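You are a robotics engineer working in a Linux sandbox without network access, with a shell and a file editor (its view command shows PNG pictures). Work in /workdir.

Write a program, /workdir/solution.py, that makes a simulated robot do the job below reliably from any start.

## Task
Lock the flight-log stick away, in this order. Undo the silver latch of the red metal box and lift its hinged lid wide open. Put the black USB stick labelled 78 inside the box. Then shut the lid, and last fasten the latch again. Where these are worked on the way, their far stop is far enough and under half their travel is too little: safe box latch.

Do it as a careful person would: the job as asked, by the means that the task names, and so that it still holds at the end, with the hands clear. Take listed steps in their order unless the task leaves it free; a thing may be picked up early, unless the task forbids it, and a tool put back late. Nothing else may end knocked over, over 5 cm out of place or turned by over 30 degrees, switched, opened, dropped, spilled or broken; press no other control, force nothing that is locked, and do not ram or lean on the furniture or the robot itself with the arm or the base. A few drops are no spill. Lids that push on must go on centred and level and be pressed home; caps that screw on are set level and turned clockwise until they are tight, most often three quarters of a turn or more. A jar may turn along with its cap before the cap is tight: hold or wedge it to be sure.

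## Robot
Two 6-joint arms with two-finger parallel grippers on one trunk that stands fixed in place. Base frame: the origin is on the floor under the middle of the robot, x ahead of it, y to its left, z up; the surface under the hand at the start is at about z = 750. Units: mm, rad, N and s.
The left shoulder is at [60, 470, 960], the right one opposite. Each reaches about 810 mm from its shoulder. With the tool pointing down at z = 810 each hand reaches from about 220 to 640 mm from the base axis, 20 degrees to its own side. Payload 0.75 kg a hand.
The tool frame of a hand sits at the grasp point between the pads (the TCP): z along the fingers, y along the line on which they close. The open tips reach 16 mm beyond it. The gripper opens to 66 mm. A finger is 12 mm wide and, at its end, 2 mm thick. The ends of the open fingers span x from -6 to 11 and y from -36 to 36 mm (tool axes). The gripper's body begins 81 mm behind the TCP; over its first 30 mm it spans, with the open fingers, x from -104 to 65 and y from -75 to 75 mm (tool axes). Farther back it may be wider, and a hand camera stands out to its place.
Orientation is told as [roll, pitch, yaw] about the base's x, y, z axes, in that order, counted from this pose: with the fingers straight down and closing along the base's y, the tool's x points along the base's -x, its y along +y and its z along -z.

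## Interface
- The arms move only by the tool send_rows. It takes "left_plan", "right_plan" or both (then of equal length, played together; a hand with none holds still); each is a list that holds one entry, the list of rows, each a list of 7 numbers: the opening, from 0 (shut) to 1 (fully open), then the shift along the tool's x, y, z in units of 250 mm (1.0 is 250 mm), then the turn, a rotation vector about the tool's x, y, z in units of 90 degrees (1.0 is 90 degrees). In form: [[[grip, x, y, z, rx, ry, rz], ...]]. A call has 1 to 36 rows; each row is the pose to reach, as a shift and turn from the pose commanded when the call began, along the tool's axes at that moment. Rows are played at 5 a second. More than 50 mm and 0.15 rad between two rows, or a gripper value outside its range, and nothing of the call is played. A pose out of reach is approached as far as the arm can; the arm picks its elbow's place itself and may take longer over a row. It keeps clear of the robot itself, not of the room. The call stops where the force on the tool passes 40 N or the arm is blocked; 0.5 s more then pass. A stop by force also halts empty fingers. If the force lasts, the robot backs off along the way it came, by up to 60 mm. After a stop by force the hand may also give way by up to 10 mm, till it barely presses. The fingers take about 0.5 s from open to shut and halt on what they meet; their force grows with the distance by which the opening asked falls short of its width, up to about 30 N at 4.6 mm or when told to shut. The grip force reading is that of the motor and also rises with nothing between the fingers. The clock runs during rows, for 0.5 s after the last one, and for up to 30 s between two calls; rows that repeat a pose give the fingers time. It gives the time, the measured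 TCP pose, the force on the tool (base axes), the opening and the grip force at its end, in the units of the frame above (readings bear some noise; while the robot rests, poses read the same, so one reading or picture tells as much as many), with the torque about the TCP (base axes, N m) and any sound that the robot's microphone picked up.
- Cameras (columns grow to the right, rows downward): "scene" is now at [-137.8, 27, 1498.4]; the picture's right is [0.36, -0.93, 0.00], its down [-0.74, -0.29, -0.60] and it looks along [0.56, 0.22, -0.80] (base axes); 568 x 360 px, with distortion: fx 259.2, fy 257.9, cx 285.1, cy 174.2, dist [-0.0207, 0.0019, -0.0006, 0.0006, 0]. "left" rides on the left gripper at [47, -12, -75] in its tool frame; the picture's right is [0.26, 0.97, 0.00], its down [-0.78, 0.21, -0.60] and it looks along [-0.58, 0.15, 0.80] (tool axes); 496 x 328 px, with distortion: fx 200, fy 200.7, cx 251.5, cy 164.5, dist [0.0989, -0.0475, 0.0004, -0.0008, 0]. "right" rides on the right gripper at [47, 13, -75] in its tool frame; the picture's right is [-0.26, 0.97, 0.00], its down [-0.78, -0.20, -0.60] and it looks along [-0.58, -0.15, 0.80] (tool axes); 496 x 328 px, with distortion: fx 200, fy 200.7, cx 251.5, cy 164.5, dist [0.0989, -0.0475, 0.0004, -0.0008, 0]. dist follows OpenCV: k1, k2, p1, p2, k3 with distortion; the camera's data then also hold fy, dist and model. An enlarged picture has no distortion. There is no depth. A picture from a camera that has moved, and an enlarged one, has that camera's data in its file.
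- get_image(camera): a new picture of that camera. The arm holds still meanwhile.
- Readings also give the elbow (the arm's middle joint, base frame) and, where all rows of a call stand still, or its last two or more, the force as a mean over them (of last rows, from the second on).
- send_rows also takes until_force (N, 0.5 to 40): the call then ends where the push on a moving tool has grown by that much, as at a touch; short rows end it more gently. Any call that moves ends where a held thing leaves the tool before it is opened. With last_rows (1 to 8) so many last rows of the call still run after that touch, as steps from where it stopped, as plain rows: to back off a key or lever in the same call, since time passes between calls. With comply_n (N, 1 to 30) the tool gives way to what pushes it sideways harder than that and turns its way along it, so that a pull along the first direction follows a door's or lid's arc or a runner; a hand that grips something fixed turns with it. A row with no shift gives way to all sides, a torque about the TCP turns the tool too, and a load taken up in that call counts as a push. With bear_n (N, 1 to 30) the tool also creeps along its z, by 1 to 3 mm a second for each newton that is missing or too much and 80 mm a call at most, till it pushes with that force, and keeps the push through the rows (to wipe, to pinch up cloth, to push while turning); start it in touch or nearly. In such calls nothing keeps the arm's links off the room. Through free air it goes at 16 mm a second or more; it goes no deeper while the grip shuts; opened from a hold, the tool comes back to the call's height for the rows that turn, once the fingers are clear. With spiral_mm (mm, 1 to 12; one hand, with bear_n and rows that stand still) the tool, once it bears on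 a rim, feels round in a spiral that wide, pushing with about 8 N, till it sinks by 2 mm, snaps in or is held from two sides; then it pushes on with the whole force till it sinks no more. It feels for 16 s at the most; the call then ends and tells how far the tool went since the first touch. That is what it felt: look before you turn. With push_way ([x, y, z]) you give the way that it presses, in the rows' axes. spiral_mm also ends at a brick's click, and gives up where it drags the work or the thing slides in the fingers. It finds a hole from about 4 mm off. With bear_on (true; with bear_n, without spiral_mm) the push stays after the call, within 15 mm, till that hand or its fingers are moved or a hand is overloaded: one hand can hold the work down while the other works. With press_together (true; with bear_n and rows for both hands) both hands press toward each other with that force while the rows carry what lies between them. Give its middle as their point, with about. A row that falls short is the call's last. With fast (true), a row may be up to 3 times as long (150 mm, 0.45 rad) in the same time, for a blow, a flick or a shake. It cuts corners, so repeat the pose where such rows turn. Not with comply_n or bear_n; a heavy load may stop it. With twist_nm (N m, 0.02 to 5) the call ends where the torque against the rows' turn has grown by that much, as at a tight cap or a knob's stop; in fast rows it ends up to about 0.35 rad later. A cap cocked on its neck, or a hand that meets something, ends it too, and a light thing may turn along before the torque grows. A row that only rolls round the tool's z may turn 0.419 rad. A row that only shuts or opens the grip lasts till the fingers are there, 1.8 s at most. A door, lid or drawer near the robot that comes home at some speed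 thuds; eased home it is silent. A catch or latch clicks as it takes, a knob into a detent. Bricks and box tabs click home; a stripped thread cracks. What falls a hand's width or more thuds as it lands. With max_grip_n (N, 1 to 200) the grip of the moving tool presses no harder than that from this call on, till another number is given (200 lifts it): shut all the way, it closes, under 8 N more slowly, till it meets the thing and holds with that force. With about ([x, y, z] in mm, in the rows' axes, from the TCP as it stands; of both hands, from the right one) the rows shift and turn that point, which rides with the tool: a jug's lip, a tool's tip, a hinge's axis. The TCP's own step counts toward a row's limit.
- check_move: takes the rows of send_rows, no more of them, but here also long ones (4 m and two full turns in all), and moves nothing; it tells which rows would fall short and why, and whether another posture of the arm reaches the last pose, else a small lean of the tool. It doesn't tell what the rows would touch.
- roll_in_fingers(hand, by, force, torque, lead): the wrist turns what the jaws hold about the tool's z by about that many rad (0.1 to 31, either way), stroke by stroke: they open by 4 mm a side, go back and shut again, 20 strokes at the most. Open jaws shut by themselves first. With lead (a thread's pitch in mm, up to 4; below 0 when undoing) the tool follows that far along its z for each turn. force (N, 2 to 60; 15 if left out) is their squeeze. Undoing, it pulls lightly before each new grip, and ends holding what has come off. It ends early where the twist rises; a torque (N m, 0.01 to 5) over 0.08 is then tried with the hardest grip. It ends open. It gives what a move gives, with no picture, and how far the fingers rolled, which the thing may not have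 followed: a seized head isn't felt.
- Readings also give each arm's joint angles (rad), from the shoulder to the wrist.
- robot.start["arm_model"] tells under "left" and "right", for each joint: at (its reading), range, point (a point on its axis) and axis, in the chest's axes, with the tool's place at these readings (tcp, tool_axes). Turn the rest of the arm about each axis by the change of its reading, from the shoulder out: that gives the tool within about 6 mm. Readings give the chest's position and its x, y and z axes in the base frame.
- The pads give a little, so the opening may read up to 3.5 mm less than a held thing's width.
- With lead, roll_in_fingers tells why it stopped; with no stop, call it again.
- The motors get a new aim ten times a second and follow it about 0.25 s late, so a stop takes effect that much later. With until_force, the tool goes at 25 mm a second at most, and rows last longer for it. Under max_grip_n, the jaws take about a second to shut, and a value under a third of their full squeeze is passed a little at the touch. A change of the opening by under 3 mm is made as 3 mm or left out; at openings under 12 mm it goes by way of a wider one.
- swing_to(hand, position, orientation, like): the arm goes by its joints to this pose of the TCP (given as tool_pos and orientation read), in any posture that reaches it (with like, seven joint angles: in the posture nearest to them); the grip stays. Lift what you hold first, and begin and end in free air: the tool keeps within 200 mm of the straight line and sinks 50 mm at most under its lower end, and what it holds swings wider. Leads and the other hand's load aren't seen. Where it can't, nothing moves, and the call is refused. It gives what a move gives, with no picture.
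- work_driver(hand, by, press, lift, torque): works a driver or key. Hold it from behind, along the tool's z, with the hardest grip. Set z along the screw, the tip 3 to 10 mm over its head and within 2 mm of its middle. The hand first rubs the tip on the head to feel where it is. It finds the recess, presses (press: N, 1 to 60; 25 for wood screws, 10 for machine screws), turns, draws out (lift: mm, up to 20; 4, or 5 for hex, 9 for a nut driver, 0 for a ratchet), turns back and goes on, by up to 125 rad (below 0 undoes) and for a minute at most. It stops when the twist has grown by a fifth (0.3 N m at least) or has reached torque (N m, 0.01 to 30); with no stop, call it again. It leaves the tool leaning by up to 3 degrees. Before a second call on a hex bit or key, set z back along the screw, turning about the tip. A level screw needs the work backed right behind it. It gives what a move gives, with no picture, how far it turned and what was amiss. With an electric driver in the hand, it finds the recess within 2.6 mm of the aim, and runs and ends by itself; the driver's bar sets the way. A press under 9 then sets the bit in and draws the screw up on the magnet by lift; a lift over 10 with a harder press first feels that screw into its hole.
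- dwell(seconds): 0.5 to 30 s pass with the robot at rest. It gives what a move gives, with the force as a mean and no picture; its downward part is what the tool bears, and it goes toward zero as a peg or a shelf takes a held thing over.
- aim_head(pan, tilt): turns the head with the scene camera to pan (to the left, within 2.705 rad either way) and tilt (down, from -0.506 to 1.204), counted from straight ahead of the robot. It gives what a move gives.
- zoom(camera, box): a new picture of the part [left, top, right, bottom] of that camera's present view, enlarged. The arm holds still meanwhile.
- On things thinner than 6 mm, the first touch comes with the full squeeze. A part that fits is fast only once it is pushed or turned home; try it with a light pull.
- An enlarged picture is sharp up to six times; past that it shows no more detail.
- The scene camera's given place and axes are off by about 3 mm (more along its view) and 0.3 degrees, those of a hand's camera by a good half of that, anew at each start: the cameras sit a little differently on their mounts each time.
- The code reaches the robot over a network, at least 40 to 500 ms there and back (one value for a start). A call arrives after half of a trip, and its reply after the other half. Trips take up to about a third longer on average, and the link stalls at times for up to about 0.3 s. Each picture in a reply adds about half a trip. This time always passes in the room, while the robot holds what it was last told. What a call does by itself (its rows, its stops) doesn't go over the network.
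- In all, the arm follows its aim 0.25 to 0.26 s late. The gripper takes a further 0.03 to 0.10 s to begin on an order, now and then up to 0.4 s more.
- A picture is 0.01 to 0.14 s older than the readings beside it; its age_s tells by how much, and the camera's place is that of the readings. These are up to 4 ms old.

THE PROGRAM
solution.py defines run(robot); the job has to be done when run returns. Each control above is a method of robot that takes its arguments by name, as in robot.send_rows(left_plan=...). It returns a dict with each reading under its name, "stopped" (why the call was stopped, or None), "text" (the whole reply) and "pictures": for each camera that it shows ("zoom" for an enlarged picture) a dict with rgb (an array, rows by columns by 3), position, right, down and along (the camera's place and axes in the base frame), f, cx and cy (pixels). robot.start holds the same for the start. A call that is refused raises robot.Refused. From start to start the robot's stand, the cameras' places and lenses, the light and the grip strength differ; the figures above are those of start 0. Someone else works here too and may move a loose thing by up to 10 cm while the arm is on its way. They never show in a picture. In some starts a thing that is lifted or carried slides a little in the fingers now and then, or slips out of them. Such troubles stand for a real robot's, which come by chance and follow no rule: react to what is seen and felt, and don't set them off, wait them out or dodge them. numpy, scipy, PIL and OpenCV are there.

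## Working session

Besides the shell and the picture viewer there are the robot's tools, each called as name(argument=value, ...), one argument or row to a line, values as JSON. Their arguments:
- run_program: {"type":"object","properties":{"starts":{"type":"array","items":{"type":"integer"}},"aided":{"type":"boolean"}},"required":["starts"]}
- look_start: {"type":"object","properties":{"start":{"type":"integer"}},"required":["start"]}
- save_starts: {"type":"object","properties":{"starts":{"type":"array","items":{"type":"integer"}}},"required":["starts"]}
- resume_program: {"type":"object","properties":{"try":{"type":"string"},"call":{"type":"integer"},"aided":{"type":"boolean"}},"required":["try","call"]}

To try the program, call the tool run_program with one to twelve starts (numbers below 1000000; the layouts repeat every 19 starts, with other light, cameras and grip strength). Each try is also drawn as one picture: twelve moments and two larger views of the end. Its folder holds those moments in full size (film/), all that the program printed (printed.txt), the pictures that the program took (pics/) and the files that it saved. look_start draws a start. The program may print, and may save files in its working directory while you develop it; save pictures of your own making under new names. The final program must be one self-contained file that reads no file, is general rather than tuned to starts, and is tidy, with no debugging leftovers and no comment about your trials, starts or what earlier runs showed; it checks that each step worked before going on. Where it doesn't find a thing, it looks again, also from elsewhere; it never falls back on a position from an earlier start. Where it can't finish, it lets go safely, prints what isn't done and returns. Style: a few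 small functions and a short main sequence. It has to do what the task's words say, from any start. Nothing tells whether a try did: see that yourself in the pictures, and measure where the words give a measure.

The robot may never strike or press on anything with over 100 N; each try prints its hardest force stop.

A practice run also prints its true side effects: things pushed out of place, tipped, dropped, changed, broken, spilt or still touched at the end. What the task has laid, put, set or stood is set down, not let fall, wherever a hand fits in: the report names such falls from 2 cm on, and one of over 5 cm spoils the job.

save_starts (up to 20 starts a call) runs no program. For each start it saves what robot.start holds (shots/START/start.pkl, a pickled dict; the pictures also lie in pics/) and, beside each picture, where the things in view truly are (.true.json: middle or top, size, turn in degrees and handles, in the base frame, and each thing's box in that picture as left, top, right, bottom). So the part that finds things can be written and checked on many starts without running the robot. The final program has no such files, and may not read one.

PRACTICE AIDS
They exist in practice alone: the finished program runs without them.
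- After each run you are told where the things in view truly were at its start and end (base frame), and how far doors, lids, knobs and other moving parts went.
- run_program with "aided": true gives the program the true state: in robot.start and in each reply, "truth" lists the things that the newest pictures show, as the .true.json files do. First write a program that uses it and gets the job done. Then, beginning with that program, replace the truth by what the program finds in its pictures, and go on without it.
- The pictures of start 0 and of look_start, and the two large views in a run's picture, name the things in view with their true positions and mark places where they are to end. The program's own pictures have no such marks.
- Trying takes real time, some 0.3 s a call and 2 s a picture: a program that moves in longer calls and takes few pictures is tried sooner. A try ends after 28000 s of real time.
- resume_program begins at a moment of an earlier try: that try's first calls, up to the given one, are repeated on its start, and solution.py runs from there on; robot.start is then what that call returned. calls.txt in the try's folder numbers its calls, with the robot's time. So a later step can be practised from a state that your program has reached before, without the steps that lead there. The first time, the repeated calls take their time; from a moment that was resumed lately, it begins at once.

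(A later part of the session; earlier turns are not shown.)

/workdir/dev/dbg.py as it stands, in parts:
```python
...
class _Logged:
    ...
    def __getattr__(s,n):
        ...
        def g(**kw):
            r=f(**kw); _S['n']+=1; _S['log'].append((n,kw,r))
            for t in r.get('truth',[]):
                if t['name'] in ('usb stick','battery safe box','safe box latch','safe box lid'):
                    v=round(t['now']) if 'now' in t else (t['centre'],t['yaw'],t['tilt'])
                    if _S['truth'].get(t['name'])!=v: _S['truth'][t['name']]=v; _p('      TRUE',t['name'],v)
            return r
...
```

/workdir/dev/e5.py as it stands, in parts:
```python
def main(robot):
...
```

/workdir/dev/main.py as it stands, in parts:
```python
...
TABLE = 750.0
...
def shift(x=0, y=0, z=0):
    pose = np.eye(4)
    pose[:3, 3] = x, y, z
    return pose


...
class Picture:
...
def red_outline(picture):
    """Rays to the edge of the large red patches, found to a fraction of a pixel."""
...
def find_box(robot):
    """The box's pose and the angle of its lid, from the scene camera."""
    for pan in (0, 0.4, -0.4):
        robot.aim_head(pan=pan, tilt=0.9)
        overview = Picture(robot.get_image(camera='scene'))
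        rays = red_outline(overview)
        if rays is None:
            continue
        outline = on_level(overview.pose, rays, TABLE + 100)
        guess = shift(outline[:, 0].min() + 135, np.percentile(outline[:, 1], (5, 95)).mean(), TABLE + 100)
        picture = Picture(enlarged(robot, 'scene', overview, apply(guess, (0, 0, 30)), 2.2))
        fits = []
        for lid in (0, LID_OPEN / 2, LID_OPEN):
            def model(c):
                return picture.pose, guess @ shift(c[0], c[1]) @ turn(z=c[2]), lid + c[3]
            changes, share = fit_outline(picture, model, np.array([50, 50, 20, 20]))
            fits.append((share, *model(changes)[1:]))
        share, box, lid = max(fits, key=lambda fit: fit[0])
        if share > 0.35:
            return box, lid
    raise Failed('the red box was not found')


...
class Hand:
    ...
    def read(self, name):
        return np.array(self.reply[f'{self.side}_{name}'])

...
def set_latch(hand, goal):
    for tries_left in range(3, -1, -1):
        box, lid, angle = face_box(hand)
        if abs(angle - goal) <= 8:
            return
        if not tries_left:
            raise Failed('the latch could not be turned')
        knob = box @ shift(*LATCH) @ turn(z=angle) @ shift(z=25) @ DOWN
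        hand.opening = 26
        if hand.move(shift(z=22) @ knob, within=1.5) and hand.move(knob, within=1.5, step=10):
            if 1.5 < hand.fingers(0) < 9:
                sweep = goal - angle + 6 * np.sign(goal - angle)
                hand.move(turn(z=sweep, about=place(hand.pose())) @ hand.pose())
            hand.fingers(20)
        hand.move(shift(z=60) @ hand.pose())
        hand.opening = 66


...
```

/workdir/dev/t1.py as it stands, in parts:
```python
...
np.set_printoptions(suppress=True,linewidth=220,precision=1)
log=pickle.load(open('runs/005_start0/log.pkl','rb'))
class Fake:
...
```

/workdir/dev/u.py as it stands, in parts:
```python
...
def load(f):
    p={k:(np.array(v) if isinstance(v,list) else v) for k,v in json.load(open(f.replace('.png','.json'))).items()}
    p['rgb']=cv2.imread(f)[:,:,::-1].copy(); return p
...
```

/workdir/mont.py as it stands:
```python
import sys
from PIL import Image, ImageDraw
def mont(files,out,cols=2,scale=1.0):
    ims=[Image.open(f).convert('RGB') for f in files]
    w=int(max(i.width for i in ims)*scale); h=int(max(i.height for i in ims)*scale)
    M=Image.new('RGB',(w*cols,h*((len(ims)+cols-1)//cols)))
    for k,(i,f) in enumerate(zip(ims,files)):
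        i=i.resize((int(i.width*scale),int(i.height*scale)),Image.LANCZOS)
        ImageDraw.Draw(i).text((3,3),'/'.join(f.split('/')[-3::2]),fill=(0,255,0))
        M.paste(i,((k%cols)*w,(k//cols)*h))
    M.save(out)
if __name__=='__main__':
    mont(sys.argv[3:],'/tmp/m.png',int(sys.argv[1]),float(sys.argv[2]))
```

run_program(
  starts=[0],
  aided=true,
)

```text
start 0: the program crashed; ended at 77 s after 64 calls; force stops 0; side effects: none; picture: runs/008_start0/film.png
truly, at the start (base frame, mm): safe box latch middle [277.0, 80.0, 861.0], turned to 0.0 degrees (shut 0.0, open 90.0); safe box lid middle [368.0, 170.0, 853.0], turned to -0.0 degrees (shut 0.0, open 100.0); usb stick middle [594.0, -155.0, 758.0], turned -4.0 degrees; battery safe box middle [359.0, 170.0, 802.0], turned -90.0 degrees; propeller nut middle [409.0, -53.0, 907.0], turned -90.0 degrees; aisle side heavy motor middle [409.0, -53.0, 860.0], turned to -0.0 degrees (shut 0.0, open 360.0); aisle side propeller middle [601.0, -540.0, 870.0], turned -90.0 degrees; aisle side small motor middle [607.0, -556.0, 857.0], turned to 0.0 degrees (shut 0.0, open 360.0)
truly, at the end (base frame, mm): safe box latch middle [272.0, 77.0, 861.0], turned to 90.0 degrees (shut 0.0, open 90.0); safe box lid middle [478.0, 170.0, 938.0], turned to 100.0 degrees (shut 0.0, open 100.0); usb stick middle [594.0, -155.0, 758.0], turned -4.0 degrees; battery safe box top [371.0, 171.0, 753.0], turned -91.0 degrees; propeller nut middle [409.0, -53.0, 907.0], turned -90.0 degrees; aisle side heavy motor middle [409.0, -53.0, 860.0], turned to -0.0 degrees (shut 0.0, open 360.0); battery safe box middle [361.0, 171.0, 802.0], turned -91.0 degrees; aisle side propeller middle [601.0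, -540.0, 870.0], turned -90.0 degrees; yellow parts tray middle [545.0, 180.0, 759.0], turned -90.0 degrees; aisle side small motor middle [607.0, -556.0, 857.0], turned to 0.0 degrees (shut 0.0, open 360.0)
truly, parts that move: safe box latch turns from 0 (shut) to 90 (open) degrees: 0 at the start, 0 to 90 on the way, 90 at the end; safe box lid turns from 0 (shut) to 100 (open) degrees: -0 at the start, -0 to 100 on the way, 100 at the end; aisle side heavy motor turns from 0 (shut) to 360 (open) degrees: -0 at the start, -0 to -0 on the way, -0 at the end; aisle side small motor turns from 0 (shut) to 360 (open) degrees: 0 at the start, 0 to 0 on the way, 0 at the end; outer heavy motor turns from 0 (shut) to 360 (open) degrees: -0 at the start, -0 to -0 on the way, -0 at the end
Traceback (most recent call last):
  File "solution.py", line 563, in run
    try: (globals().get('_main') or _run)(robot)
         ~~~~~~~~~~~~~~~~~~~~~~~~~~~~~~~~^^^^^^^
  File "solution.py", line 513, in run
    set_lid(left, LID_OPEN)
    ~~~~~~~^^^^^^^^^^^^^^^^
  File "solution.py", line 385, in set_lid
    box, lid = find_box(hand.robot)
               ~~~~~~~~^^^^^^^^^^^^
  File "solution.py", line 540, in g
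    t=_t.process_time(); r=f(*a,**k); _p('   ',name,*show(r,*a,**k),'(%.1fs)'%(_t.process_time()-t)); return r
                           ~^^^^^^^^
  File "solution.py", line 187, in find_box
    overview = Picture(robot.get_image(camera='scene'))
                       ~~~~~~~~~~~~~~~^^^^^^^^^^^^^^^^
  File "solution.py", line 533, in g
    v=round(t['now']) if 'now' in t else (t['centre'],t['yaw'],t['tilt'])
                                          ~^^^^^^^^^^
KeyError: 'centre'
```

```bash
cd /workdir && sed -i "s/if t\['name'\] in ('usb stick','battery safe box','safe box latch','safe box lid'):/if t['name'] in ('usb stick','battery safe box','safe box latch','safe box lid') and 'centre' in t:/" dev/dbg.py; cut -c1-150 runs/008_start0/log.txt; python3 mont.py 3 1.1 $(ls runs/008_start0/pics/*zoom.png | head -9)
```

```text
  1       TRUE safe box latch 0
  1       TRUE safe box lid 0
  1       TRUE usb stick ([594.0, -155.0, 758.0], -4.0, 90)
  1       TRUE battery safe box ([359.0, 170.0, 802.0], -90.0, 0)
  1 r 0.8 n1 [ 300. -469. 1158.] e [0.  0.3 0.1] 0.0 F [-3  1 -5] w 66.0 
  2 r 2.1 n2 [ 281. -452. 1120.] e [ 0.6 -1.5  0.5] 0.3 F [10  0  9] w 66.0 
  5     fit [  7.6 250.2  -1.6  47.5] 0.27
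  5     fit [  9.4 249.5  -1.3  -2.4] 0.27
  5     fit [-14.2 309.5 -48.7  38.8] 0.05
  8     fit [10.  -1.5 -0.3  0.2] 0.86
  8     fit [10.2 -1.7 -0.5 -0.5] 0.66
  8     fit [10.  -1.7 -0.5 11.6] 0.71
  8     find_box [377.4 170.5 850.   -0.3] lid 0.2 (0.4s)
  9 l 8.5 n8 [ 278.   80. 1003.] e [-0.5 -1.  -2.2] 0.9 F [-8 17 -5] w 66.0 
 10     fit [ 5.1 -1.5  3.5 -1.8  0.4  1.8] 0.62
 11 l 10.3 n4 [280.  80. 925.] e [ 1.1 -1.2 -0.1] 0.4 F [ 3 -4  6] w 66.0 
 12     fit [-1.  -1.4 -3.   0.2 -0.7  0.3] 0.76
 14     latch_angle -2 (0.0s)
 14     face_box [ 4.1 -2.9  0.5 -1.6 -0.4  2.1] (0.5s)
 15 l 12.5 n1 [281.  83. 902.] e [ 1.6  1.9 -0.4] 0.2 F [ 1 -4  5] w 26.0 
 16 l 13.6 n1 [279.  82. 901.] e [ 0.1  0.6 -0.9] 0.3 F [-7 15 -2] w 26.0 
 17 l 14.9 n3 [278.  81. 881.] e [-0.8 -0.1  1.5] 0.3 F [ 3 -4  6] w 26.0 
 18 l 15.8 n1 [278.  81. 878.] e [-0.8  0.2 -1.6] 0.3 F [-1  1  5] w 26.0 
 19 l 16.7 n1 [279.  81. 880.] e [ 0.3  0.3 -0.3] 0.3 F [-8 12 -2] w 26.0 
 20       TRUE safe box latch 2
 20       TRUE battery safe box ([359.0, 171.0, 802.0], -90.0, 0)
 20 l 18.5 n3 [280.  81. 880.] e [ 0.7 -0.3  0.4] 0.1 F [-5 10  0] w 3.8 
 21       TRUE safe box latch 90
 21 l 23.3 n18 [277.  80. 880.] e [-3.3 -1.2  0.1] 1.1 F [ 2 -7 -4] w 4.5  heard: click
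 22 l 24.8 n3 [277.  80. 880.] e [0.  0.  0.1] 1.7 F [ 2 -6 -3] w 19.5 
 23 l 26.1 n3 [278.  80. 936.] e [ 1.4  0.5 -3.9] 0.9 F [-2  1 -9] w 19.5 
 26     fit [  7.2 254.3  -1.3  47.6] 0.20
 26     fit [-45.1 237.9 -25.2  79.8] 0.04
 26     fit [-55.  236.2 -30.2  32. ] 0.04
 29     fit [11.2 -2.  -0.6  0.4] 0.85
 29     fit [11.3 -1.7 -0.9 -0.5] 0.68
 29     fit [11.2 -1.8 -0.9  6.3] 0.70
 29     find_box [376.8 171.3 850.   -0.6] lid 0.4 (0.3s)
 30 l 34.5 n18 [ 279.   84. 1005.] e [0.7 2.2 0.5] 0.3 F [ -1   2 -10] w 65.5 
 31     fit [ 1.6  0.9  3.6 -0.1  0.9 -0.3] 0.63
 32 l 36.3 n4 [277.  80. 931.] e [-0.6 -2.6  5.9] 0.7 F [ 2 -3  6] w 65.5 
 33 l 37.1 n1 [278.  82. 925.] e [-0.2 -0.3 -0.1] 0.2 F [ 1 -3  6] w 65.5 
 34     fit [-1.7 -1.6 -3.5  0.2 -0.9  0.3] 0.75
 36     latch_angle -96 (0.0s)
 36     face_box [ 3.9 -3.7  0.6 -1.5 -0.3  2.1] (0.4s)
 39     fit [-15.1 238.2 -15.2  -0.2] 0.03
 39     fit [-25.4 237.9 -22.7  73.2] 0.05
 39     fit [-24.7 237.9 -22.5  23.8] 0.05
 42     fit [10.4 -2.5 -0.5  0.4] 0.62
 42     fit [10.5 -1.  -0.5 -1.2] 0.48
 42     fit [10.5 -1.  -0.5  3.5] 0.48
 42     find_box [376.8 171.4 850.   -0.5] lid 0.4 (0.3s)
 43 l 43.6 n4 [280.  81. 999.] e [ 1.6 -1.7 -5.6] 0.7 F [-1  0 -8] w 65.5 
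 44 l 44.7 n1 [ 278.   84. 1007.] e [-0.1  2.1  2.1] 0.2 F [  5 -11   0] w 65.5 
 45     fit [ 1.8  1.9  3.9 -0.4  0.9 -0.3] 0.62
 46 l 46.5 n4 [278.  79. 928.] e [-0.2 -3.1  2.5] 0.6 F [ 2 -3  6] w 65.5 
 47 l 47.4 n1 [278.  82. 924.] e [-0.  -0.6 -1.1] 0.1 F [ 5 -8  4] w 65.5 
 48     fit [-0.6 -1.8 -3.4  0.4 -0.7  0.4] 0.75
 50     latch_angle -94 (0.0s)
 50     face_box [ 5.1 -3.6  1.1 -1.5 -0.1  2.3] (0.4s)
 51 l 49.2 n1 [277.  81. 938.] e [ 0.1  0.8 -4.4] 0.3 F [ -2   1 -10] w 38.0 
 52 l 53.3 n17 [298. 187. 936.] e [-0.1  0.9  3.2] 0.9 F [ 10 -10  -1] w 26.0 
 53 l 54.2 n1 [298. 186. 933.] e [-0.2  0.2  0.3] 0.4 F [-9  8 -3] w 26.0 
 54 l 55.6 n4 [299. 186. 888.] e [0.6 0.2 0.5] 0.4 F [ 3 -2  6] w 26.0 
 55 l 58.0 n3 [296. 186. 885.] e [-2.7  0.  -3.4] 0.7 F [-4  2  3] w 3.8 
 56       TRUE safe box lid 26
 56 l 60.5 n8 [327. 186. 952.] e [0.9 0.5 0.3] 0.4 F [-12   8  -5] w 3.5 
 57       TRUE safe box lid 51
 57 l 62.8 n8 [382. 186. 999.] e [ 0.6  0.6 -1.2] 0.2 F [-15   8  -9] w 3.2 
 58       TRUE safe box lid 76
 58 l 65.1 n8 [ 454.  185. 1018.] e [ 1.5  0.3 -2.1] 0.4 F [-20   9 -10] w 3.0 
 59       TRUE safe box lid 100
 59       TRUE battery safe box ([360.0, 171.0, 802.0], -91.0, 0)
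 59 l 67.4 n8 [ 525.  183. 1008.] e [ 0.1 -0.8 -1.3] 0.4 F [-31  12 -14] w 3.2 
 60       TRUE battery safe box ([361.0, 171.0, 802.0], -91.0, 0)
 60 l 69.7 n3 [ 525.  183. 1008.] e [0.1 0.  0. ] 0.0 F [-9  3 -5] w 20.2 
 61 l 71.0 n3 [ 526.  183. 1067.] e [0.9 0.4 3.4] 1.2 F [-10   4  -2] w 20.2 
 62 l 75.1 n17 [ 275.   82. 1069.] e [-2.6 -0.5  2.3] 0.7 F [ -9  18 -12] w 66.0 
```

View /tmp/m.png

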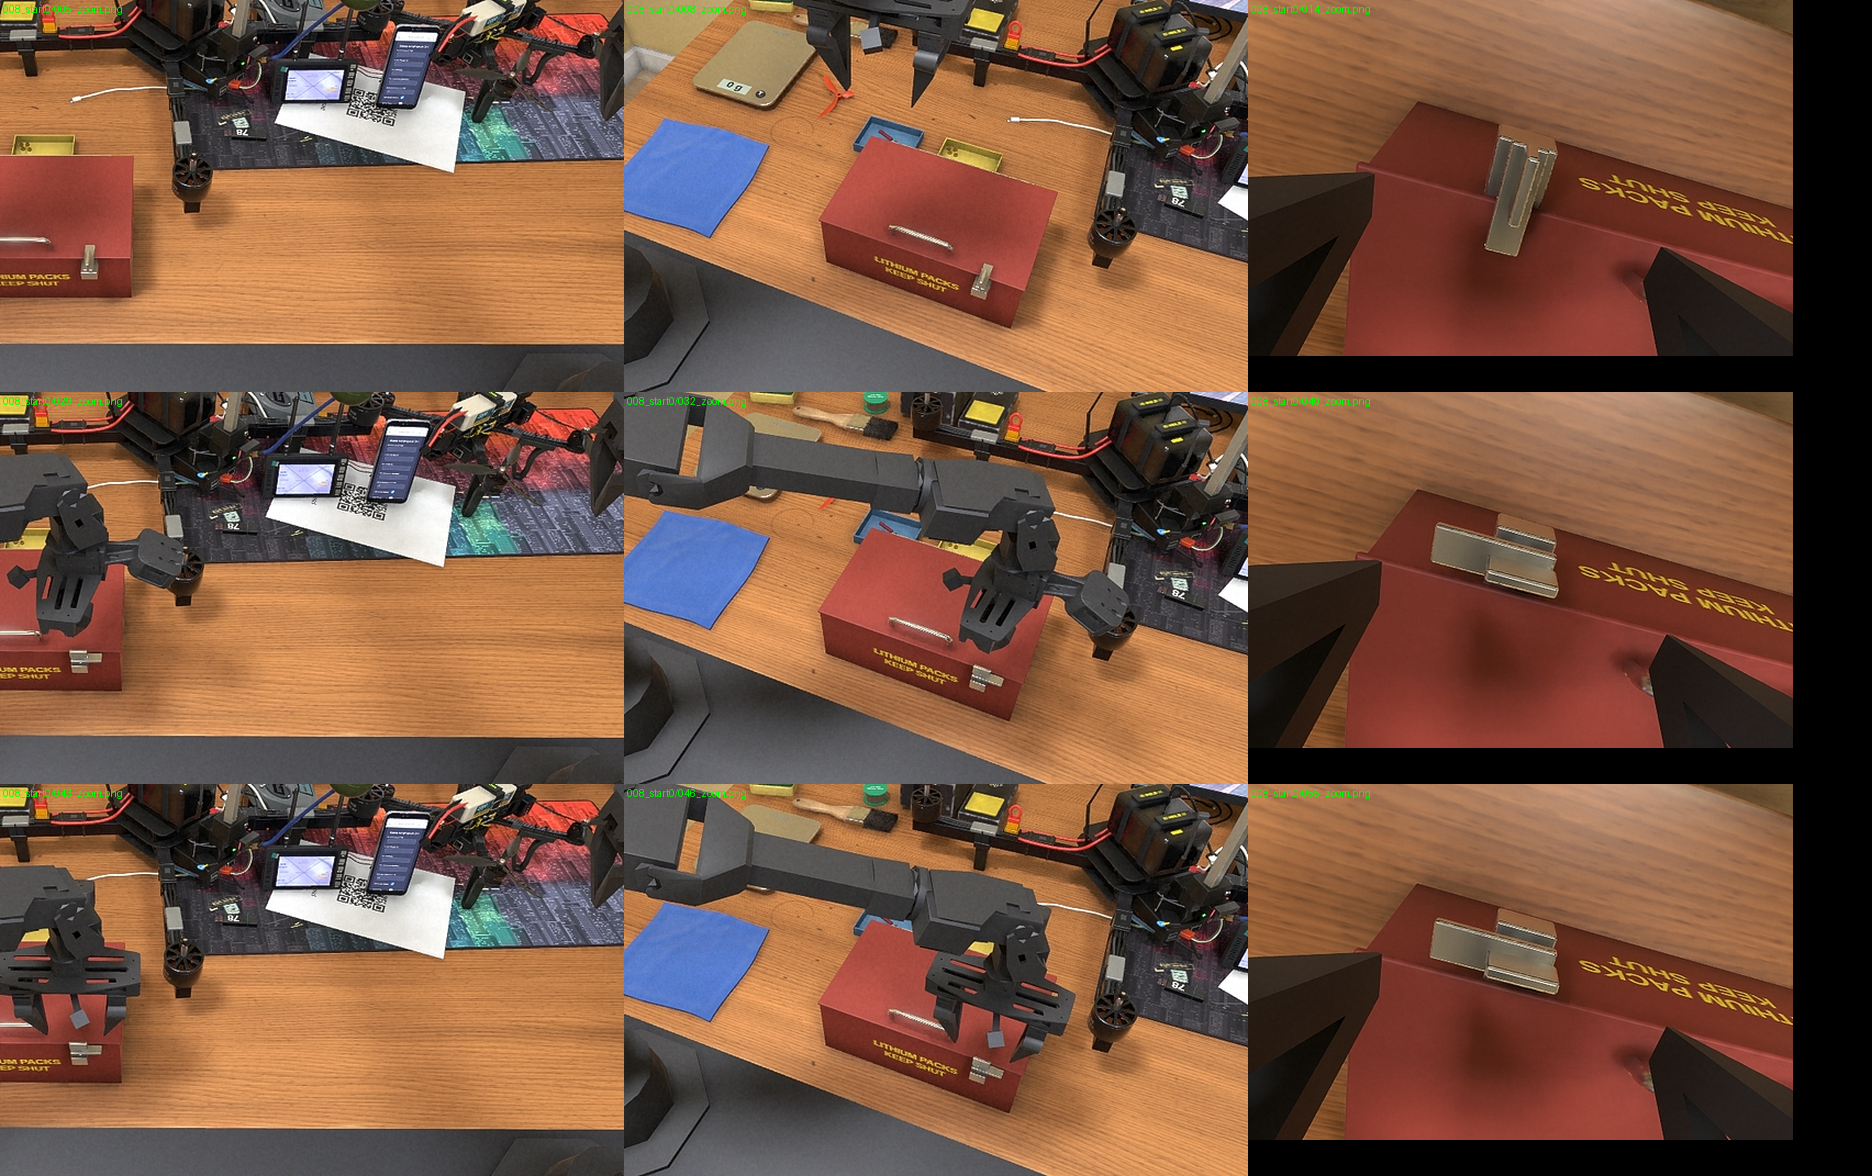

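```bash
cd /workdir && python3 - <<'E'
s=open('dev/main.py').read()
s=s.replace("guess = shift(outline[:, 0].min() + 135, np.percentile(outline[:, 1], (5, 95)).mean(), TABLE + 100)",
"""front = np.percentile(outline[:, 0], 5)
        guess = shift(front + 135, np.median(outline[outline[:, 0] < front + 250, 1]), TABLE + 100)""")
s=s.replace("for pan in (0, 0.4, -0.4):","for pan in (0.1, 0.5, -0.4):")
s=s.replace("if abs(angle - goal) <= 8:","if abs(angle - goal) <= 12:")
open('dev/main.py','w').write(s)
E
cat dev/main.py dev/dbg.py > solution.py
```

```text
(no output)
```

run_program(
  starts=[0],
  aided=true,
)

```text
start 0: the program ran to its end; ended at 322 s after 249 calls; force stops 6, the hardest at 62 N; side effects: none; picture: runs/009_start0/film.png
truly, at the start (base frame, mm): safe box latch middle [277.0, 80.0, 861.0], turned to 0.0 degrees (shut 0.0, open 90.0); safe box lid middle [368.0, 170.0, 853.0], turned to -0.0 degrees (shut 0.0, open 100.0); usb stick middle [594.0, -155.0, 758.0], turned -4.0 degrees; battery safe box middle [359.0, 170.0, 802.0], turned -90.0 degrees; propeller nut middle [409.0, -53.0, 907.0], turned -90.0 degrees; aisle side heavy motor middle [409.0, -53.0, 860.0], turned to -0.0 degrees (shut 0.0, open 360.0); aisle side propeller middle [601.0, -540.0, 870.0], turned -90.0 degrees; aisle side small motor middle [607.0, -556.0, 857.0], turned to 0.0 degrees (shut 0.0, open 360.0)
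truly, at the end (base frame, mm): safe box latch middle [282.0, 80.0, 861.0], turned to -0.0 degrees (shut 0.0, open 90.0); safe box lid middle [373.0, 170.0, 853.0], turned to -0.0 degrees (shut 0.0, open 100.0); microfibre cloth middle [353.0, 598.0, 753.0], its own corners [[239.0, 694.0, 753.0], [254.0, 490.0, 753.0], [460.0, 505.0, 753.0], [444.0, 709.0, 754.0]], 100% lying open; aisle side propeller middle [601.0, -540.0, 870.0], turned -90.0 degrees; battery safe box middle [364.0, 170.0, 802.0], turned -90.0 degrees; aisle side small motor middle [607.0, -556.0, 857.0], turned to 0.0 degrees (shut 0.0, open 360.0)
truly, parts that move: safe box latch turns from 0 (shut) to 90 (open) degrees: 0 at the start, 0 to 90 on the way, -0 at the end; safe box lid turns from 0 (shut) to 100 (open) degrees: -0 at the start, -0 to 100 on the way, -0 at the end; aisle side heavy motor turns from 0 (shut) to 360 (open) degrees: -0 at the start, -0 to -0 on the way, 0 at the end; aisle side small motor turns from 0 (shut) to 360 (open) degrees: 0 at the start, 0 to 0 on the way, 0 at the end; outer heavy motor turns from 0 (shut) to 360 (open) degrees: -0 at the start, -0 to -0 on the way, -0 at the end; outer whip aerial turns from 0 (shut) to 75 (open) degrees: -0 at the start, -0 to -0 on the way, -0 at the end; inner whip aerial turns from 0 (shut) to 75 (open) degrees: -0 at the start, -0 to -0 on the way, -0 at the end; inner heavy motor turns from 0 (shut) to 360 (open) degrees: -0 at the start, -0 to -0 on the way, -0 at the end
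```

```bash
cd /workdir && awk '$1>=55' runs/009_start0/log.txt | grep -v " fit \[.*\] 0\.[0-2]" | grep -v "TRUE usb" | sed 's/the force on the tool passed its limit/FORCE/; s/  */ /g' | cut -c1-135
```

```text
 57 fit [ 8.8 -33.1 -1.4 -8.8] 0.42
 57 fit [ 8.3 -33.5 -1.1 38.7] 0.60
 57 fit [ 8.3 -33.5 -1.1 -11.2] 0.60
 57 find_box [379.5 168.6 850. -1.1] lid 88.8 (0.1s)
 60 fit [ 8.9 -31. -1.4 -9.1] 0.41
 60 fit [ 8.5 -31.3 -1.1 39. ] 0.60
 60 fit [ 8.5 -31.3 -1.1 -10.9] 0.60
 60 find_box [379.6 168.8 850. -1.1] lid 89.0 (0.2s)
 61 l 73.4 n3 [ 281. 81. 1003.] e [ 1.1 0.6 -2.3] 0.6 F [ 7 -14 6] w 65.8 
 62 fit [ 7.4 -3.5 7.1 0.7 2.8 -0.2] 0.46
 63 l 75.2 n4 [280. 78. 928.] e [ 0.4 -2.7 2.9] 0.3 F [ 2 -3 6] w 65.8 
 64 l 76.1 n1 [280. 80. 922.] e [-0.1 -0.3 -2.9] 0.2 F [ 5 -10 3] w 65.8 
 65 fit [-2.2 -0.3 -1.4 0.1 -0.3 0.5] 0.66
 67 latch_angle -84 (0.0s)
 67 face_box [ 8.2 -6.9 5. -1.2 1.4 2.4] (0.3s)
 68 l 79.0 n7 [ 278. 82. 1077.] e [0.9 2.2 0.5] 0.4 F [ -6 11 -10] w 25.8 
 69 l 83.3 n17 [ 501. 181. 1067.] e [2.1 0.9 0.7] 0.5 F [-21 8 -10] w 25.8 
 70 l 84.2 n1 [ 500. 179. 1059.] e [ 1.3 -0.8 -7.3] 0.7 F [ 29 -12 10] w 25.8 
 71 l 85.1 n1 [ 497. 180. 1065.] e [-1.4 -0.6 -1. ] 0.5 F [-1 2 -9] w 25.8 
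 72 l 86.5 n4 [ 499. 179. 1023.] e [ 0.4 -1.3 1.7] 0.2 F [ 26 -11 6] w 25.8 
 73 l 87.4 n1 [ 499. 179. 1022.] e [ 0.4 -1.1 0.5] 0.4 F [ 25 -12 6] w 25.8 
 74 l 89.8 n3 [ 499. 180. 1021.] e [ 0. 1. -0.6] 0.4 F [14 -8 0] w 3.5 
 75 TRUE safe box lid 91
 75 TRUE battery safe box ([362.0, 171.0, 802.0], -91.0, 0)
 75 l 92.1 n8 [ 505. 180. 1020.] e [-2. 0.2 0.6] 0.4 F [-26 10 -7] w 3.5 
 76 TRUE safe box lid 95
 76 l 94.4 n8 [ 516. 180. 1018.] e [0.7 0.1 0.2] 0.2 F [-29 11 -7] w 3.5 
 77 TRUE safe box lid 98
 77 l 96.7 n8 [ 523. 180. 1015.] e [0.3 0.2 0.3] 0.2 F [-28 11 -6] w 3.2 
 78 TRUE safe box lid 100
 78 l 99.0 n8 [ 529. 180. 1013.] e [-1.1 0.2 0.5] 0.2 F [-32 12 -6] w 3.2 
 79 l 101.3 n3 [ 530. 180. 1013.] e [ 0.3 -0.2 -0.1] 0.1 F [12 -4 5] w 20.2 
 80 l 102.6 n3 [ 534. 181. 1066.] e [ 4.1 1.3 -1.5] 0.7 F [-5 1 -2] w 20.2 
 81 l 106.6 n17 [ 276. 80. 1072.] e [-3.7 -1. 5.4] 0.8 F [ -9 18 -10] w 66.0 
 84 fit [ 8.9 -33.5 -1.4 -9.4] 0.43
 84 fit [ 8.4 -34. -1.2 34.6] 0.53
 84 fit [ 8.4 -33.5 -1.1 -0.1] 0.60
 84 find_box [379.6 169. 850. -1.1] lid 99.9 (0.2s)
 85 l 109.4 n1 [ 276. 79. 1072.] e [-0.5 -0.6 0.4] 0.1 F [-8 15 -8] w 66.0 
 86 l 112.9 n14 [ 247. 422. 1122.] e [-3. 2. 2.3] 0.9 F [ 8 -3 8] w 66.0 
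 87 r 113.8 n1 [ 278. -451. 1121.] e [-2.6 0.6 0.1] 0.5 F [-1 0 0] w 66.0 
 88 r 114.7 n1 [ 283. -450. 1117.] e [ 3.4 -0.4 -2.6] 0.7 F [-9 -1 -9] w 66.0 
 90 find_label [ 602.7 -152.6 761. 85.8] (0.7s)
 93 fit [ 9.2 29.1 -1. -4.8] 0.32
 93 fit [ 8.2 28. -0.4 53.7] 0.49
 93 fit [ 8.2 28. -0.3 3.9] 0.48
 93 find_box [379.6 169. 850. -0.4] lid 103.7 (0.2s)
 94 l 118.6 n1 [ 246. 423. 1122.] e [-0.7 1.1 -0.7] 0.2 F [ 8 -3 5] w 66.0 
 95 l 119.5 n1 [ 251. 420. 1117.] e [ 0.6 -0.5 -3. ] 1.0 F [-6 4 -7] w 66.0 
 96 r 124.9 n23 [ 483. -214. 1022.] e [-1.8 0.7 -2.7] 0.6 F [-13 -7 -2] w 43.5 
 97 r 126.3 n6 [ 491. -210. 1012.] e [ -3.9 -9.2 128.6] 4.3 F [-10 -3 -2] w 43.2 stopped in row 4 (right hand): FORCE at 46 N (the read
 98 r 127.8 n6 [ 499. -206. 1010.] e [ 4. -6. 126.3] 9.7 F [-7 -2 -2] w 43.0 stopped in row 5 (right hand): FORCE at 55 N (the readings
 98 pick False (0.0s)
 99 l 128.7 n1 [ 252. 419. 1118.] e [ 1.1 -0.6 0.7] 0.2 F [1 0 2] w 66.0 
100 l 130.1 n1 [ 247. 421. 1123.] e [-3. 0.7 3. ] 0.8 F [6 0 0] w 66.0 
101 r 131.4 n1 [ 498. -207. 1009.] e [-0.9 -0.6 -0.3] 0.4 F [-2 0 -1] w 43.2 
102 r 136.7 n23 [ 280. -450. 1132.] e [ 0.2 -0.2 11.5] 1.5 F [10 2 8] w 43.5 
104 find_label [ 602.7 -152.6 761. 86.1] (0.7s)
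107 fit [ 8.8 28.9 -0.9 -4.4] 0.32
107 fit [ 7.7 27.6 -0.2 54.1] 0.47
107 fit [ 7.7 27.6 -0.2 4.3] 0.47
107 find_box [379.7 168.7 850. -0.2] lid 104.1 (0.2s)
108 l 140.6 n1 [ 246. 421. 1124.] e [-0.8 0. 0.5] 0.1 F [ 4 -1 1] w 66.0 
109 l 141.5 n1 [ 251. 420. 1118.] e [ 1.4 0.1 -1.8] 0.7 F [-4 0 -1] w 66.0 
110 r 146.8 n23 [ 486. -216. 1028.] e [ 0.8 -0.6 -3.1] 0.7 F [-15 -8 -4] w 43.2 
111 r 148.3 n6 [ 499. -210. 1005.] e [ 3.8 -9.8 121.8] 7.5 F [-12 -5 3] w 43.5 stopped in row 5 (right hand): FORCE at 62 N (the readin
112 r 149.9 n5 [ 501. -210. 1002.] e [ 6. -9.3 118.2] 9.9 F [-10 -4 -4] w 43.5 stopped in row 5 (right hand): FORCE at 42 N (the readin
112 pick False (0.0s)
113 l 150.7 n1 [ 252. 420. 1118.] e [ 0.7 -0.1 -0.3] 0.1 F [0 1 0] w 66.0 
114 l 151.6 n1 [ 248. 420. 1123.] e [-2.5 0.4 2.9] 0.9 F [ 8 -1 8] w 66.0 
115 r 152.5 n1 [ 501. -210. 1002.] e [-0.2 -0.1 0.3] 0.3 F [-9 -2 -3] w 43.5 
116 r 157.8 n23 [ 280. -450. 1128.] e [0.5 0.1 8.5] 1.9 F [10 3 8] w 43.5 
118 find_label [ 602.7 -152.6 761. 86.1] (0.7s)
121 fit [ 9. 32.4 -0.9 -4.5] 0.31
121 fit [ 8. 31.1 -0.2 54.7] 0.46
121 fit [ 8. 31.1 -0.2 4.9] 0.45
121 find_box [379.7 169.1 850. -0.2] lid 104.7 (0.2s)
122 l 161.6 n1 [ 247. 420. 1123.] e [-0.7 -0.4 -0.3] 0.1 F [ 3 -1 0] w 66.0 
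123 l 162.5 n1 [ 251. 419. 1118.] e [ 1. -0.7 -2.2] 0.7 F [-6 -1 -6] w 66.0 
124 r 167.9 n23 [ 485. -216. 1026.] e [-0.3 -0.8 -4.3] 0.8 F [-12 -7 -3] w 43.5 
125 r 169.4 n6 [ 502. -211. 1002.] e [ 6.8 -10.2 118.3] 8.4 F [-11 -5 2] w 43.5 stopped in row 5 (right hand): FORCE at 51 N (the readi
126 r 171.0 n5 [ 504. -210. 1001.] e [ 8.1 -9.4 118. ] 10.2 F [-10 -3 -5] w 43.2 stopped in row 5 (right hand): FORCE at 42 N (the read
126 pick False (0.0s)
127 l 171.9 n1 [ 252. 419. 1118.] e [0.9 0.1 0. ] 0.0 F [1 1 0] w 66.0 
128 l 172.8 n1 [ 248. 420. 1123.] e [-2.2 0.3 2.7] 0.8 F [ 6 -2 1] w 66.0 
129 r 173.7 n1 [ 503. -210. 1002.] e [-0.2 0.1 0.4] 0.1 F [-7 -2 -2] w 43.2 
130 r 179.0 n23 [ 280. -450. 1130.] e [0.5 0.3 9.5] 1.9 F [11 2 8] w 43.5 
132 find_label [ 602.8 -152.5 761. 86. ] (0.7s)
135 fit [ 8.9 23.3 -0.9 -5.1] 0.31
135 fit [ 7.9 22.2 -0.3 54. ] 0.48
135 fit [ 7.9 22.2 -0.3 4.1] 0.48
135 find_box [379.8 168.9 850. -0.3] lid 104.0 (0.2s)
136 l 182.9 n1 [ 248. 421. 1123.] e [-0.2 0.4 0.3] 0.1 F [ 4 -1 1] w 66.0 
137 l 183.8 n1 [ 251. 419. 1119.] e [ 0.8 -0.7 -1. ] 0.4 F [-1 2 3] w 66.0 
138 r 189.1 n23 [ 484. -217. 1025.] e [-0.9 -1.9 -5.4] 1.1 F [-13 -7 -3] w 43.5 
139 r 190.9 n6 [ 495. -200. 885.] e [-0.5 0.9 1.2] 0.2 F [4 1 6] w 43.5 
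141 find_label [ 586.4 -148. 761. 85.9] (0.0s)
141 true_up [ 7.8 -6.2 3.3 -0.3 -2.5 0.1] (0.0s)
142 r 193.0 n4 [ 545. -205. 817.] e [-0.9 -0.1 -1.3] 0.1 F [-14 -5 4] w 43.5 
144 find_label [ 604.5 -150.3 761. 86. ] (0.0s)
144 true_up [ 6.9 -7.4 -2.7 0.5 -3.7 0.3] (0.0s)
145 r 194.6 n2 [ 585. -201. 793.] e [ 0.1 0.5 -0.9] 0.5 F [-17 -5 5] w 43.5 
147 find_label [ 602.4 -155.6 761. 86.2] (0.0s)
147 true_up [ 7. -4.9 0.7 -0.7 -3. -0.2] (0.0s)
148 r 196.4 n2 [ 593. -195. 779.] e [ 2. -2.7 -0.4] 0.7 F [-15 -7 6] w 43.5 
149 r 197.3 n1 [ 590. -191. 779.] e [-0.4 1. -0.5] 0.3 F [7 2 1] w 43.5 
150 r 198.6 n3 [ 597. -185. 769.] e [1.2 0.3 4.4] 0.7 F [-18 -8 9] w 43.5 
151 r 200.7 n3 [ 597. -183. 768.] e [ 0.6 1.7 -0.6] 0.5 F [-12 -5 6] w 19.8 
152 r 201.9 n3 [ 582. -200. 775.] e [ -4.9 -2.1 -13.3] 1.5 F [ 17 7 -10] w 19.8 
152 pick True (0.2s)
153 r 203.4 n4 [ 513. -233. 783.] e [0.8 1.6 3.2] 0.4 F [14 6 -9] w 19.5 
154 r 207.1 n15 [ 384. -193. 795.] e [4.6 1. 3.8] 1.2 F [-14 -7 4] w 19.5 
155 r 208.0 n1 [ 378. -195. 792.] e [-1.1 -1.2 0.2] 0.5 F [3 2 4] w 19.5 
156 r 209.5 n4 [ 323. -142. 777.] e [-1.5 -3.2 -4.9] 0.4 F [13 7 -9] w 19.5 
157 r 210.3 n1 [ 324. -138. 781.] e [ 0.1 0.8 -0.4] 0.0 F [-2 -1 -8] w 19.5 
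158 r 211.8 n4 [ 328. -136. 772.] e [3.5 2.9 9.8] 0.7 F [-13 -14 14] w 19.5 
159 r 213.3 n3 [ 330. -133. 773.] e [2.7 3. 0.5] 0.7 F [-8 -7 12] w 36.0 
160 r 214.4 n2 [ 339. -148. 788.] e [-3.7 -2. -8.6] 1.2 F [ -4 0 -10] w 35.5 
161 r 216.5 n7 [ 336. -152. 949.] e [-3.7 -4.4 -0.6] 0.3 F [-2 0 -9] w 35.5 
162 r 220.0 n14 [ 274. -450. 1119.] e [-6.1 0.3 -1.1] 1.3 F [ 2 2 -8] w 35.5 
163 l 220.8 n1 [ 252. 418. 1117.] e [ 0.9 -0.9 -2.5] 0.7 F [-1 0 0] w 66.0 
164 l 221.7 n1 [ 248. 421. 1122.] e [-2.3 1.2 1.8] 0.9 F [ 3 -1 -4] w 66.0 
165 r 222.6 n1 [ 273. -451. 1120.] e [-0.4 -1.2 1.4] 0.3 F [ 2 1 -7] w 35.5 
166 r 223.5 n1 [ 280. -450. 1119.] e [ 0.2 -0.1 -1. ] 0.4 F [ -9 -2 -11] w 35.5 
168 find_label [ 298.5 -106.1 759. 138.9] (0.7s)
171 fit [ 9. 26.3 -0.9 -4.4] 0.31
171 fit [ 7.9 25.1 -0.3 54.5] 0.47
171 fit [ 7.9 25.1 -0.2 4.6] 0.47
171 find_box [379.6 168.9 850. -0.3] lid 104.5 (0.2s)
172 r 227.4 n1 [ 281. -450. 1119.] e [1. 0.3 0.1] 0.2 F [-7 -2 -7] w 35.5 
173 r 228.3 n1 [ 280. -450. 1121.] e [-0.2 -0.2 1.1] 0.3 F [7 2 1] w 35.5 
174 l 233.1 n21 [ 305. -48. 1048.] e [ 0.9 25.8 1. ] 3.1 F [-5 10 -2] w 45.2 
175 l 234.9 n6 [303. -77. 911.] e [-1.1 2.2 -1.6] 0.7 F [ 3 -7 7] w 45.2 
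177 find_label [ 301.2 -109. 759. 138.8] (0.0s)
177 true_up [ 4.3 -3.8 3.2 -1.5 0.8 2.5] (0.0s)
178 l 236.9 n4 [303. -93. 835.] e [-1.3 2. 0.1] 0.4 F [-11 27 1] w 45.2 
180 find_label [ 298.1 -106.3 759. 138.8] (0.0s)
180 true_up [ 4.9 -3.4 3.1 -1.6 1. 2.5] (0.0s)
181 l 238.5 n2 [ 305. -102. 798.] e [ 0.8 -0.1 0.7] 0.5 F [-12 28 3] w 45.2 
183 find_label [ 298.5 -106.1 759. 138.7] (0.0s)
183 true_up [ 5. -3.6 2.7 -1.6 0.9 2.5] (0.0s)
184 l 240.2 n2 [ 303. -107. 779.] e [-1. -1.5 -0.3] 0.4 F [-13 29 5] w 45.2 
185 l 241.5 n3 [ 305. -111. 773.] e [ 0.4 -2.3 11.7] 1.0 F [-14 32 15] w 45.8 
186 l 243.6 n3 [ 308. -111. 772.] e [ 3.3 -0.8 -1.8] 0.7 F [-2 7 11] w 20.2 
187 l 244.8 n3 [301. -99. 772.] e [ -3.4 4.7 -17.8] 1.6 F [ 9 -19 -5] w 20.0 
187 pick True (0.2s)
188 l 246.7 n6 [302. -80. 878.] e [-0.1 0.2 -3. ] 0.2 F [ 6 -17 -3] w 20.0 
189 l 250.4 n14 [372. 169. 900.] e [-1.4 -0.3 0.7] 1.2 F [ 12 -12 -1] w 20.0 
190 l 252.3 n6 [375. 168. 789.] e [ 1.6 -1.4 5.2] 0.8 F [ 4 -2 5] w 20.0 
191 l 253.2 n1 [373. 169. 783.] e [-0.6 0.4 -1.4] 0.5 F [1 0 6] w 20.0 
192 l 254.7 n4 [374. 170. 773.] e [0.5 0.7 8.5] 0.3 F [-4 4 21] w 19.8 
193 l 257.0 n3 [375. 169. 773.] e [ 0.5 -0.5 -0.1] 0.3 F [ 4 -3 1] w 35.8 
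194 TRUE battery safe box ([361.0, 171.0, 802.0], -91.0, 0)
194 l 258.3 n3 [374. 170. 792.] e [ -0.8 0.8 -11.4] 1.0 F [-1 2 -9] w 35.8 
195 l 260.0 n5 [372. 172. 891.] e [-1.7 2.3 -0.6] 0.2 F [-1 2 -8] w 35.8 
196 find_label [371.7 181.1 762. 89.9] (0.2s)
199 fit [ 9. 3.2 -0.3 -6.8] 0.30
199 fit [ 8.4 1.8 -0.4 72.7] 0.44
199 fit [ 8.4 1.9 -0.4 27.9] 0.43
199 find_box [378.9 169.2 850. -0.4] lid 122.7 (0.2s)
202 fit [ 8.5 1.2 -0.3 -6.4] 0.30
202 fit [ 8. 0.1 -0.4 71.9] 0.44
202 fit [ 8. 0.1 -0.4 23.9] 0.44
202 find_box [378.9 169.3 850. -0.4] lid 121.9 (0.2s)
203 l 268.3 n17 [ 280. 82. 1009.] e [0.1 2.2 4.5] 1.2 F [-8 16 -6] w 35.8 
204 l 269.2 n1 [ 279. 80. 1004.] e [-1.6 -0.4 -1. ] 0.3 F [-8 17 -6] w 35.8 
205 fit [ 1.1 -6.6 -0.3 1.2 -0.4 -0.1] 0.39
206 l 270.9 n4 [281. 82. 926.] e [0.7 1.8 1.4] 0.5 F [ 1 -3 6] w 35.8 
207 fit [ 1.1 2.7 1.5 -0.6 0.1 0.4] 0.50
209 latch_angle -90 (0.0s)
209 face_box [ 7.2 -7.5 3.8 -1. 0.6 2.8] (0.4s)
210 l 273.4 n5 [ 284. 82. 1027.] e [ 2.2 -3. -6. ] 0.6 F [ 0 1 -8] w 26.0 
211 TRUE safe box lid 37
211 TRUE battery safe box ([363.0, 170.0, 802.0], -90.0, 0)
211 l 277.3 n17 [ 551. 170. 1031.] e [-33.3 -11.2 7.7] 10.6 F [-5 1 1] w 26.0 
212 TRUE safe box lid 0
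212 l 278.2 n3 [ 548. 172. 1028.] e [ -2.7 1.3 -58. ] 1.2 F [-8 4 0] w 26.0 heard: thud
213 l 282.0 n15 [ 280. 78. 1014.] e [ -0.2 -2.5 -14.1] 1.2 F [-4 9 -9] w 66.0 
216 fit [ 8.5 17. -0.3 -0.7] 0.75
216 fit [ 8.7 18. -0.3 -1. ] 0.66
216 fit [ 8.5 18. -0.3 5.1] 0.68
216 find_box [381.6 169.3 850. -0.3] lid -0.7 (0.1s)
219 fit [ 8.7 16.5 -0.3 -0.7] 0.76
219 fit [ 8.9 17.5 -0.3 -1. ] 0.67
219 fit [ 8.7 17.5 -0.3 5.1] 0.69
219 find_box [381.6 169.3 850. -0.3] lid -0.7 (0.1s)
220 l 286.5 n1 [ 283. 81. 1010.] e [0.3 1.2 5. ] 0.6 F [ 10 -18 4] w 66.0 
221 l 287.3 n1 [ 284. 81. 1007.] e [0.6 1.1 2.4] 0.8 F [ 3 -4 8] w 66.0 
222 fit [-3.3 7.1 -0.7 -1.2 -0.6 -1.2] 0.60
223 l 289.1 n4 [281. 80. 926.] e [-2. -0.1 1.3] 0.4 F [ 2 -3 6] w 66.0 
224 fit [-1.7 -2.4 -4.3 0.3 -1.2 0.2] 0.71
226 latch_angle -100 (0.0s)
226 face_box [ 2.2 -2.8 -1.2 -2. -1.1 1.8] (0.2s)
227 l 294.4 n19 [284. 80. 911.] e [ 0.7 -0.1 9.1] 1.3 F [-6 8 1] w 26.2 
228 l 295.3 n1 [283. 80. 894.] e [ 0.3 0.4 -8.4] 1.0 F [ 2 -2 6] w 26.2 
229 l 296.2 n1 [283. 80. 895.] e [ 0.1 0.6 -6.7] 0.8 F [ 9 -17 -2] w 26.2 
230 l 297.0 n1 [283. 81. 901.] e [ 0. 0.9 -0.9] 0.4 F [ 7 -11 -4] w 26.2 
231 l 298.3 n3 [283. 77. 887.] e [-0.1 -3.1 6.7] 0.7 F [ 2 -3 7] w 26.2 
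232 l 299.2 n1 [283. 80. 881.] e [-0.4 -0.1 0.6] 0.5 F [ 2 -5 6] w 26.2 
233 TRUE battery safe box ([364.0, 169.0, 802.0], -90.0, 0)
233 l 301.2 n3 [281. 80. 878.] e [-1.6 0.1 -2.6] 1.0 F [ 2 -5 7] w 5.8 
234 TRUE safe box latch 0
234 TRUE battery safe box ([364.0, 170.0, 802.0], -90.0, 0)
234 l 305.9 n20 [280. 80. 878.] e [-0.8 0.1 0.3] 2.4 F [ 1 -2 -6] w 4.8 heard: click
235 l 308.2 n3 [280. 80. 878.] e [-0.1 -0.1 0.1] 0.3 F [-2 4 -1] w 19.5 
236 l 309.5 n3 [283. 81. 936.] e [ 2.9 1.5 -2.3] 2.0 F [-1 2 -8] w 19.5 
239 fit [ 9.1 19.5 -0. -0.6] 0.79
239 fit [ 9.2 20.6 -0.1 -1.1] 0.70
239 fit [ 9.1 20.6 -0.1 3.3] 0.70
239 find_box [382.5 169.6 850. -0. ] lid -0.6 (0.1s)
240 l 312.5 n3 [ 283. 80. 1004.] e [-1.8 0.2 -0.9] 0.3 F [ 0 1 -8] w 66.0 
241 fit [ 2. 1.5 4.1 -0.2 1.1 -0. ] 0.62
242 l 314.3 n4 [286. 77. 931.] e [ 1.1 -2.6 6. ] 0.4 F [ 3 -3 5] w 66.0 
243 l 315.2 n1 [284. 80. 922.] e [-0.9 0.2 -3.1] 0.4 F [ 3 -6 5] w 66.0 
244 l 316.1 n1 [284. 81. 924.] e [-0.2 1.4 -0.6] 0.3 F [-8 13 -4] w 66.0 
245 fit [-1. -1.6 -3.9 0.2 -1. 0.2] 0.72
247 latch_angle -2 (0.0s)
247 face_box [ 3.2 -3. -1. -2. -1.1 2. ] (0.2s)
248 l 317.9 n2 [285. 79. 949.] e [ 1.3 -0.3 -1.2] 0.5 F [-2 2 -9] w 66.0 
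249 l 321.9 n16 [ 246. 423. 1114.] e [-4.4 2.7 -6. ] 1.6 F [ 1 0 -9] w 66.0 
```

```bash
cd /workdir
cat > dev/ov.py <<'E'
import sys,pickle; sys.path.insert(0,'dev')
from main import *
log=pickle.load(open(sys.argv[1]+'/log.pkl','rb')); ims=[]
for i in map(int,sys.argv[3:]):
    p=Picture(log[i][2]); im=p.rgb[:,:,::-1].copy(); r=red_outline(p) if sys.argv[2][0]=='o' else None
    if r is not None:
        for u,v in cv2.projectPoints(r,np.zeros(3),np.zeros(3),*p.lens)[0][:,0]: cv2.circle(im,(int(u+.5),int(v+.5)),1,(0,255,0),-1)
    c=np.zeros((360,568,3),np.uint8); c[:im.shape[0],:im.shape[1]]=im[:360,:568]; cv2.putText(c,str(i),(2,14),0,.5,(0,255,255)); ims.append(c)
n=int(sys.argv[2][1:]); ims+= [ims[0]*0]*(-len(ims)%n)
cv2.imwrite('/tmp/m.png',np.vstack([np.hstack(ims[i:i+n]) for i in range(0,len(ims),n)]))
E
python3 dev/ov.py runs/009_start0 o3 57 93 199 62 65 205 177 183 196
```

```text
(no output)
```

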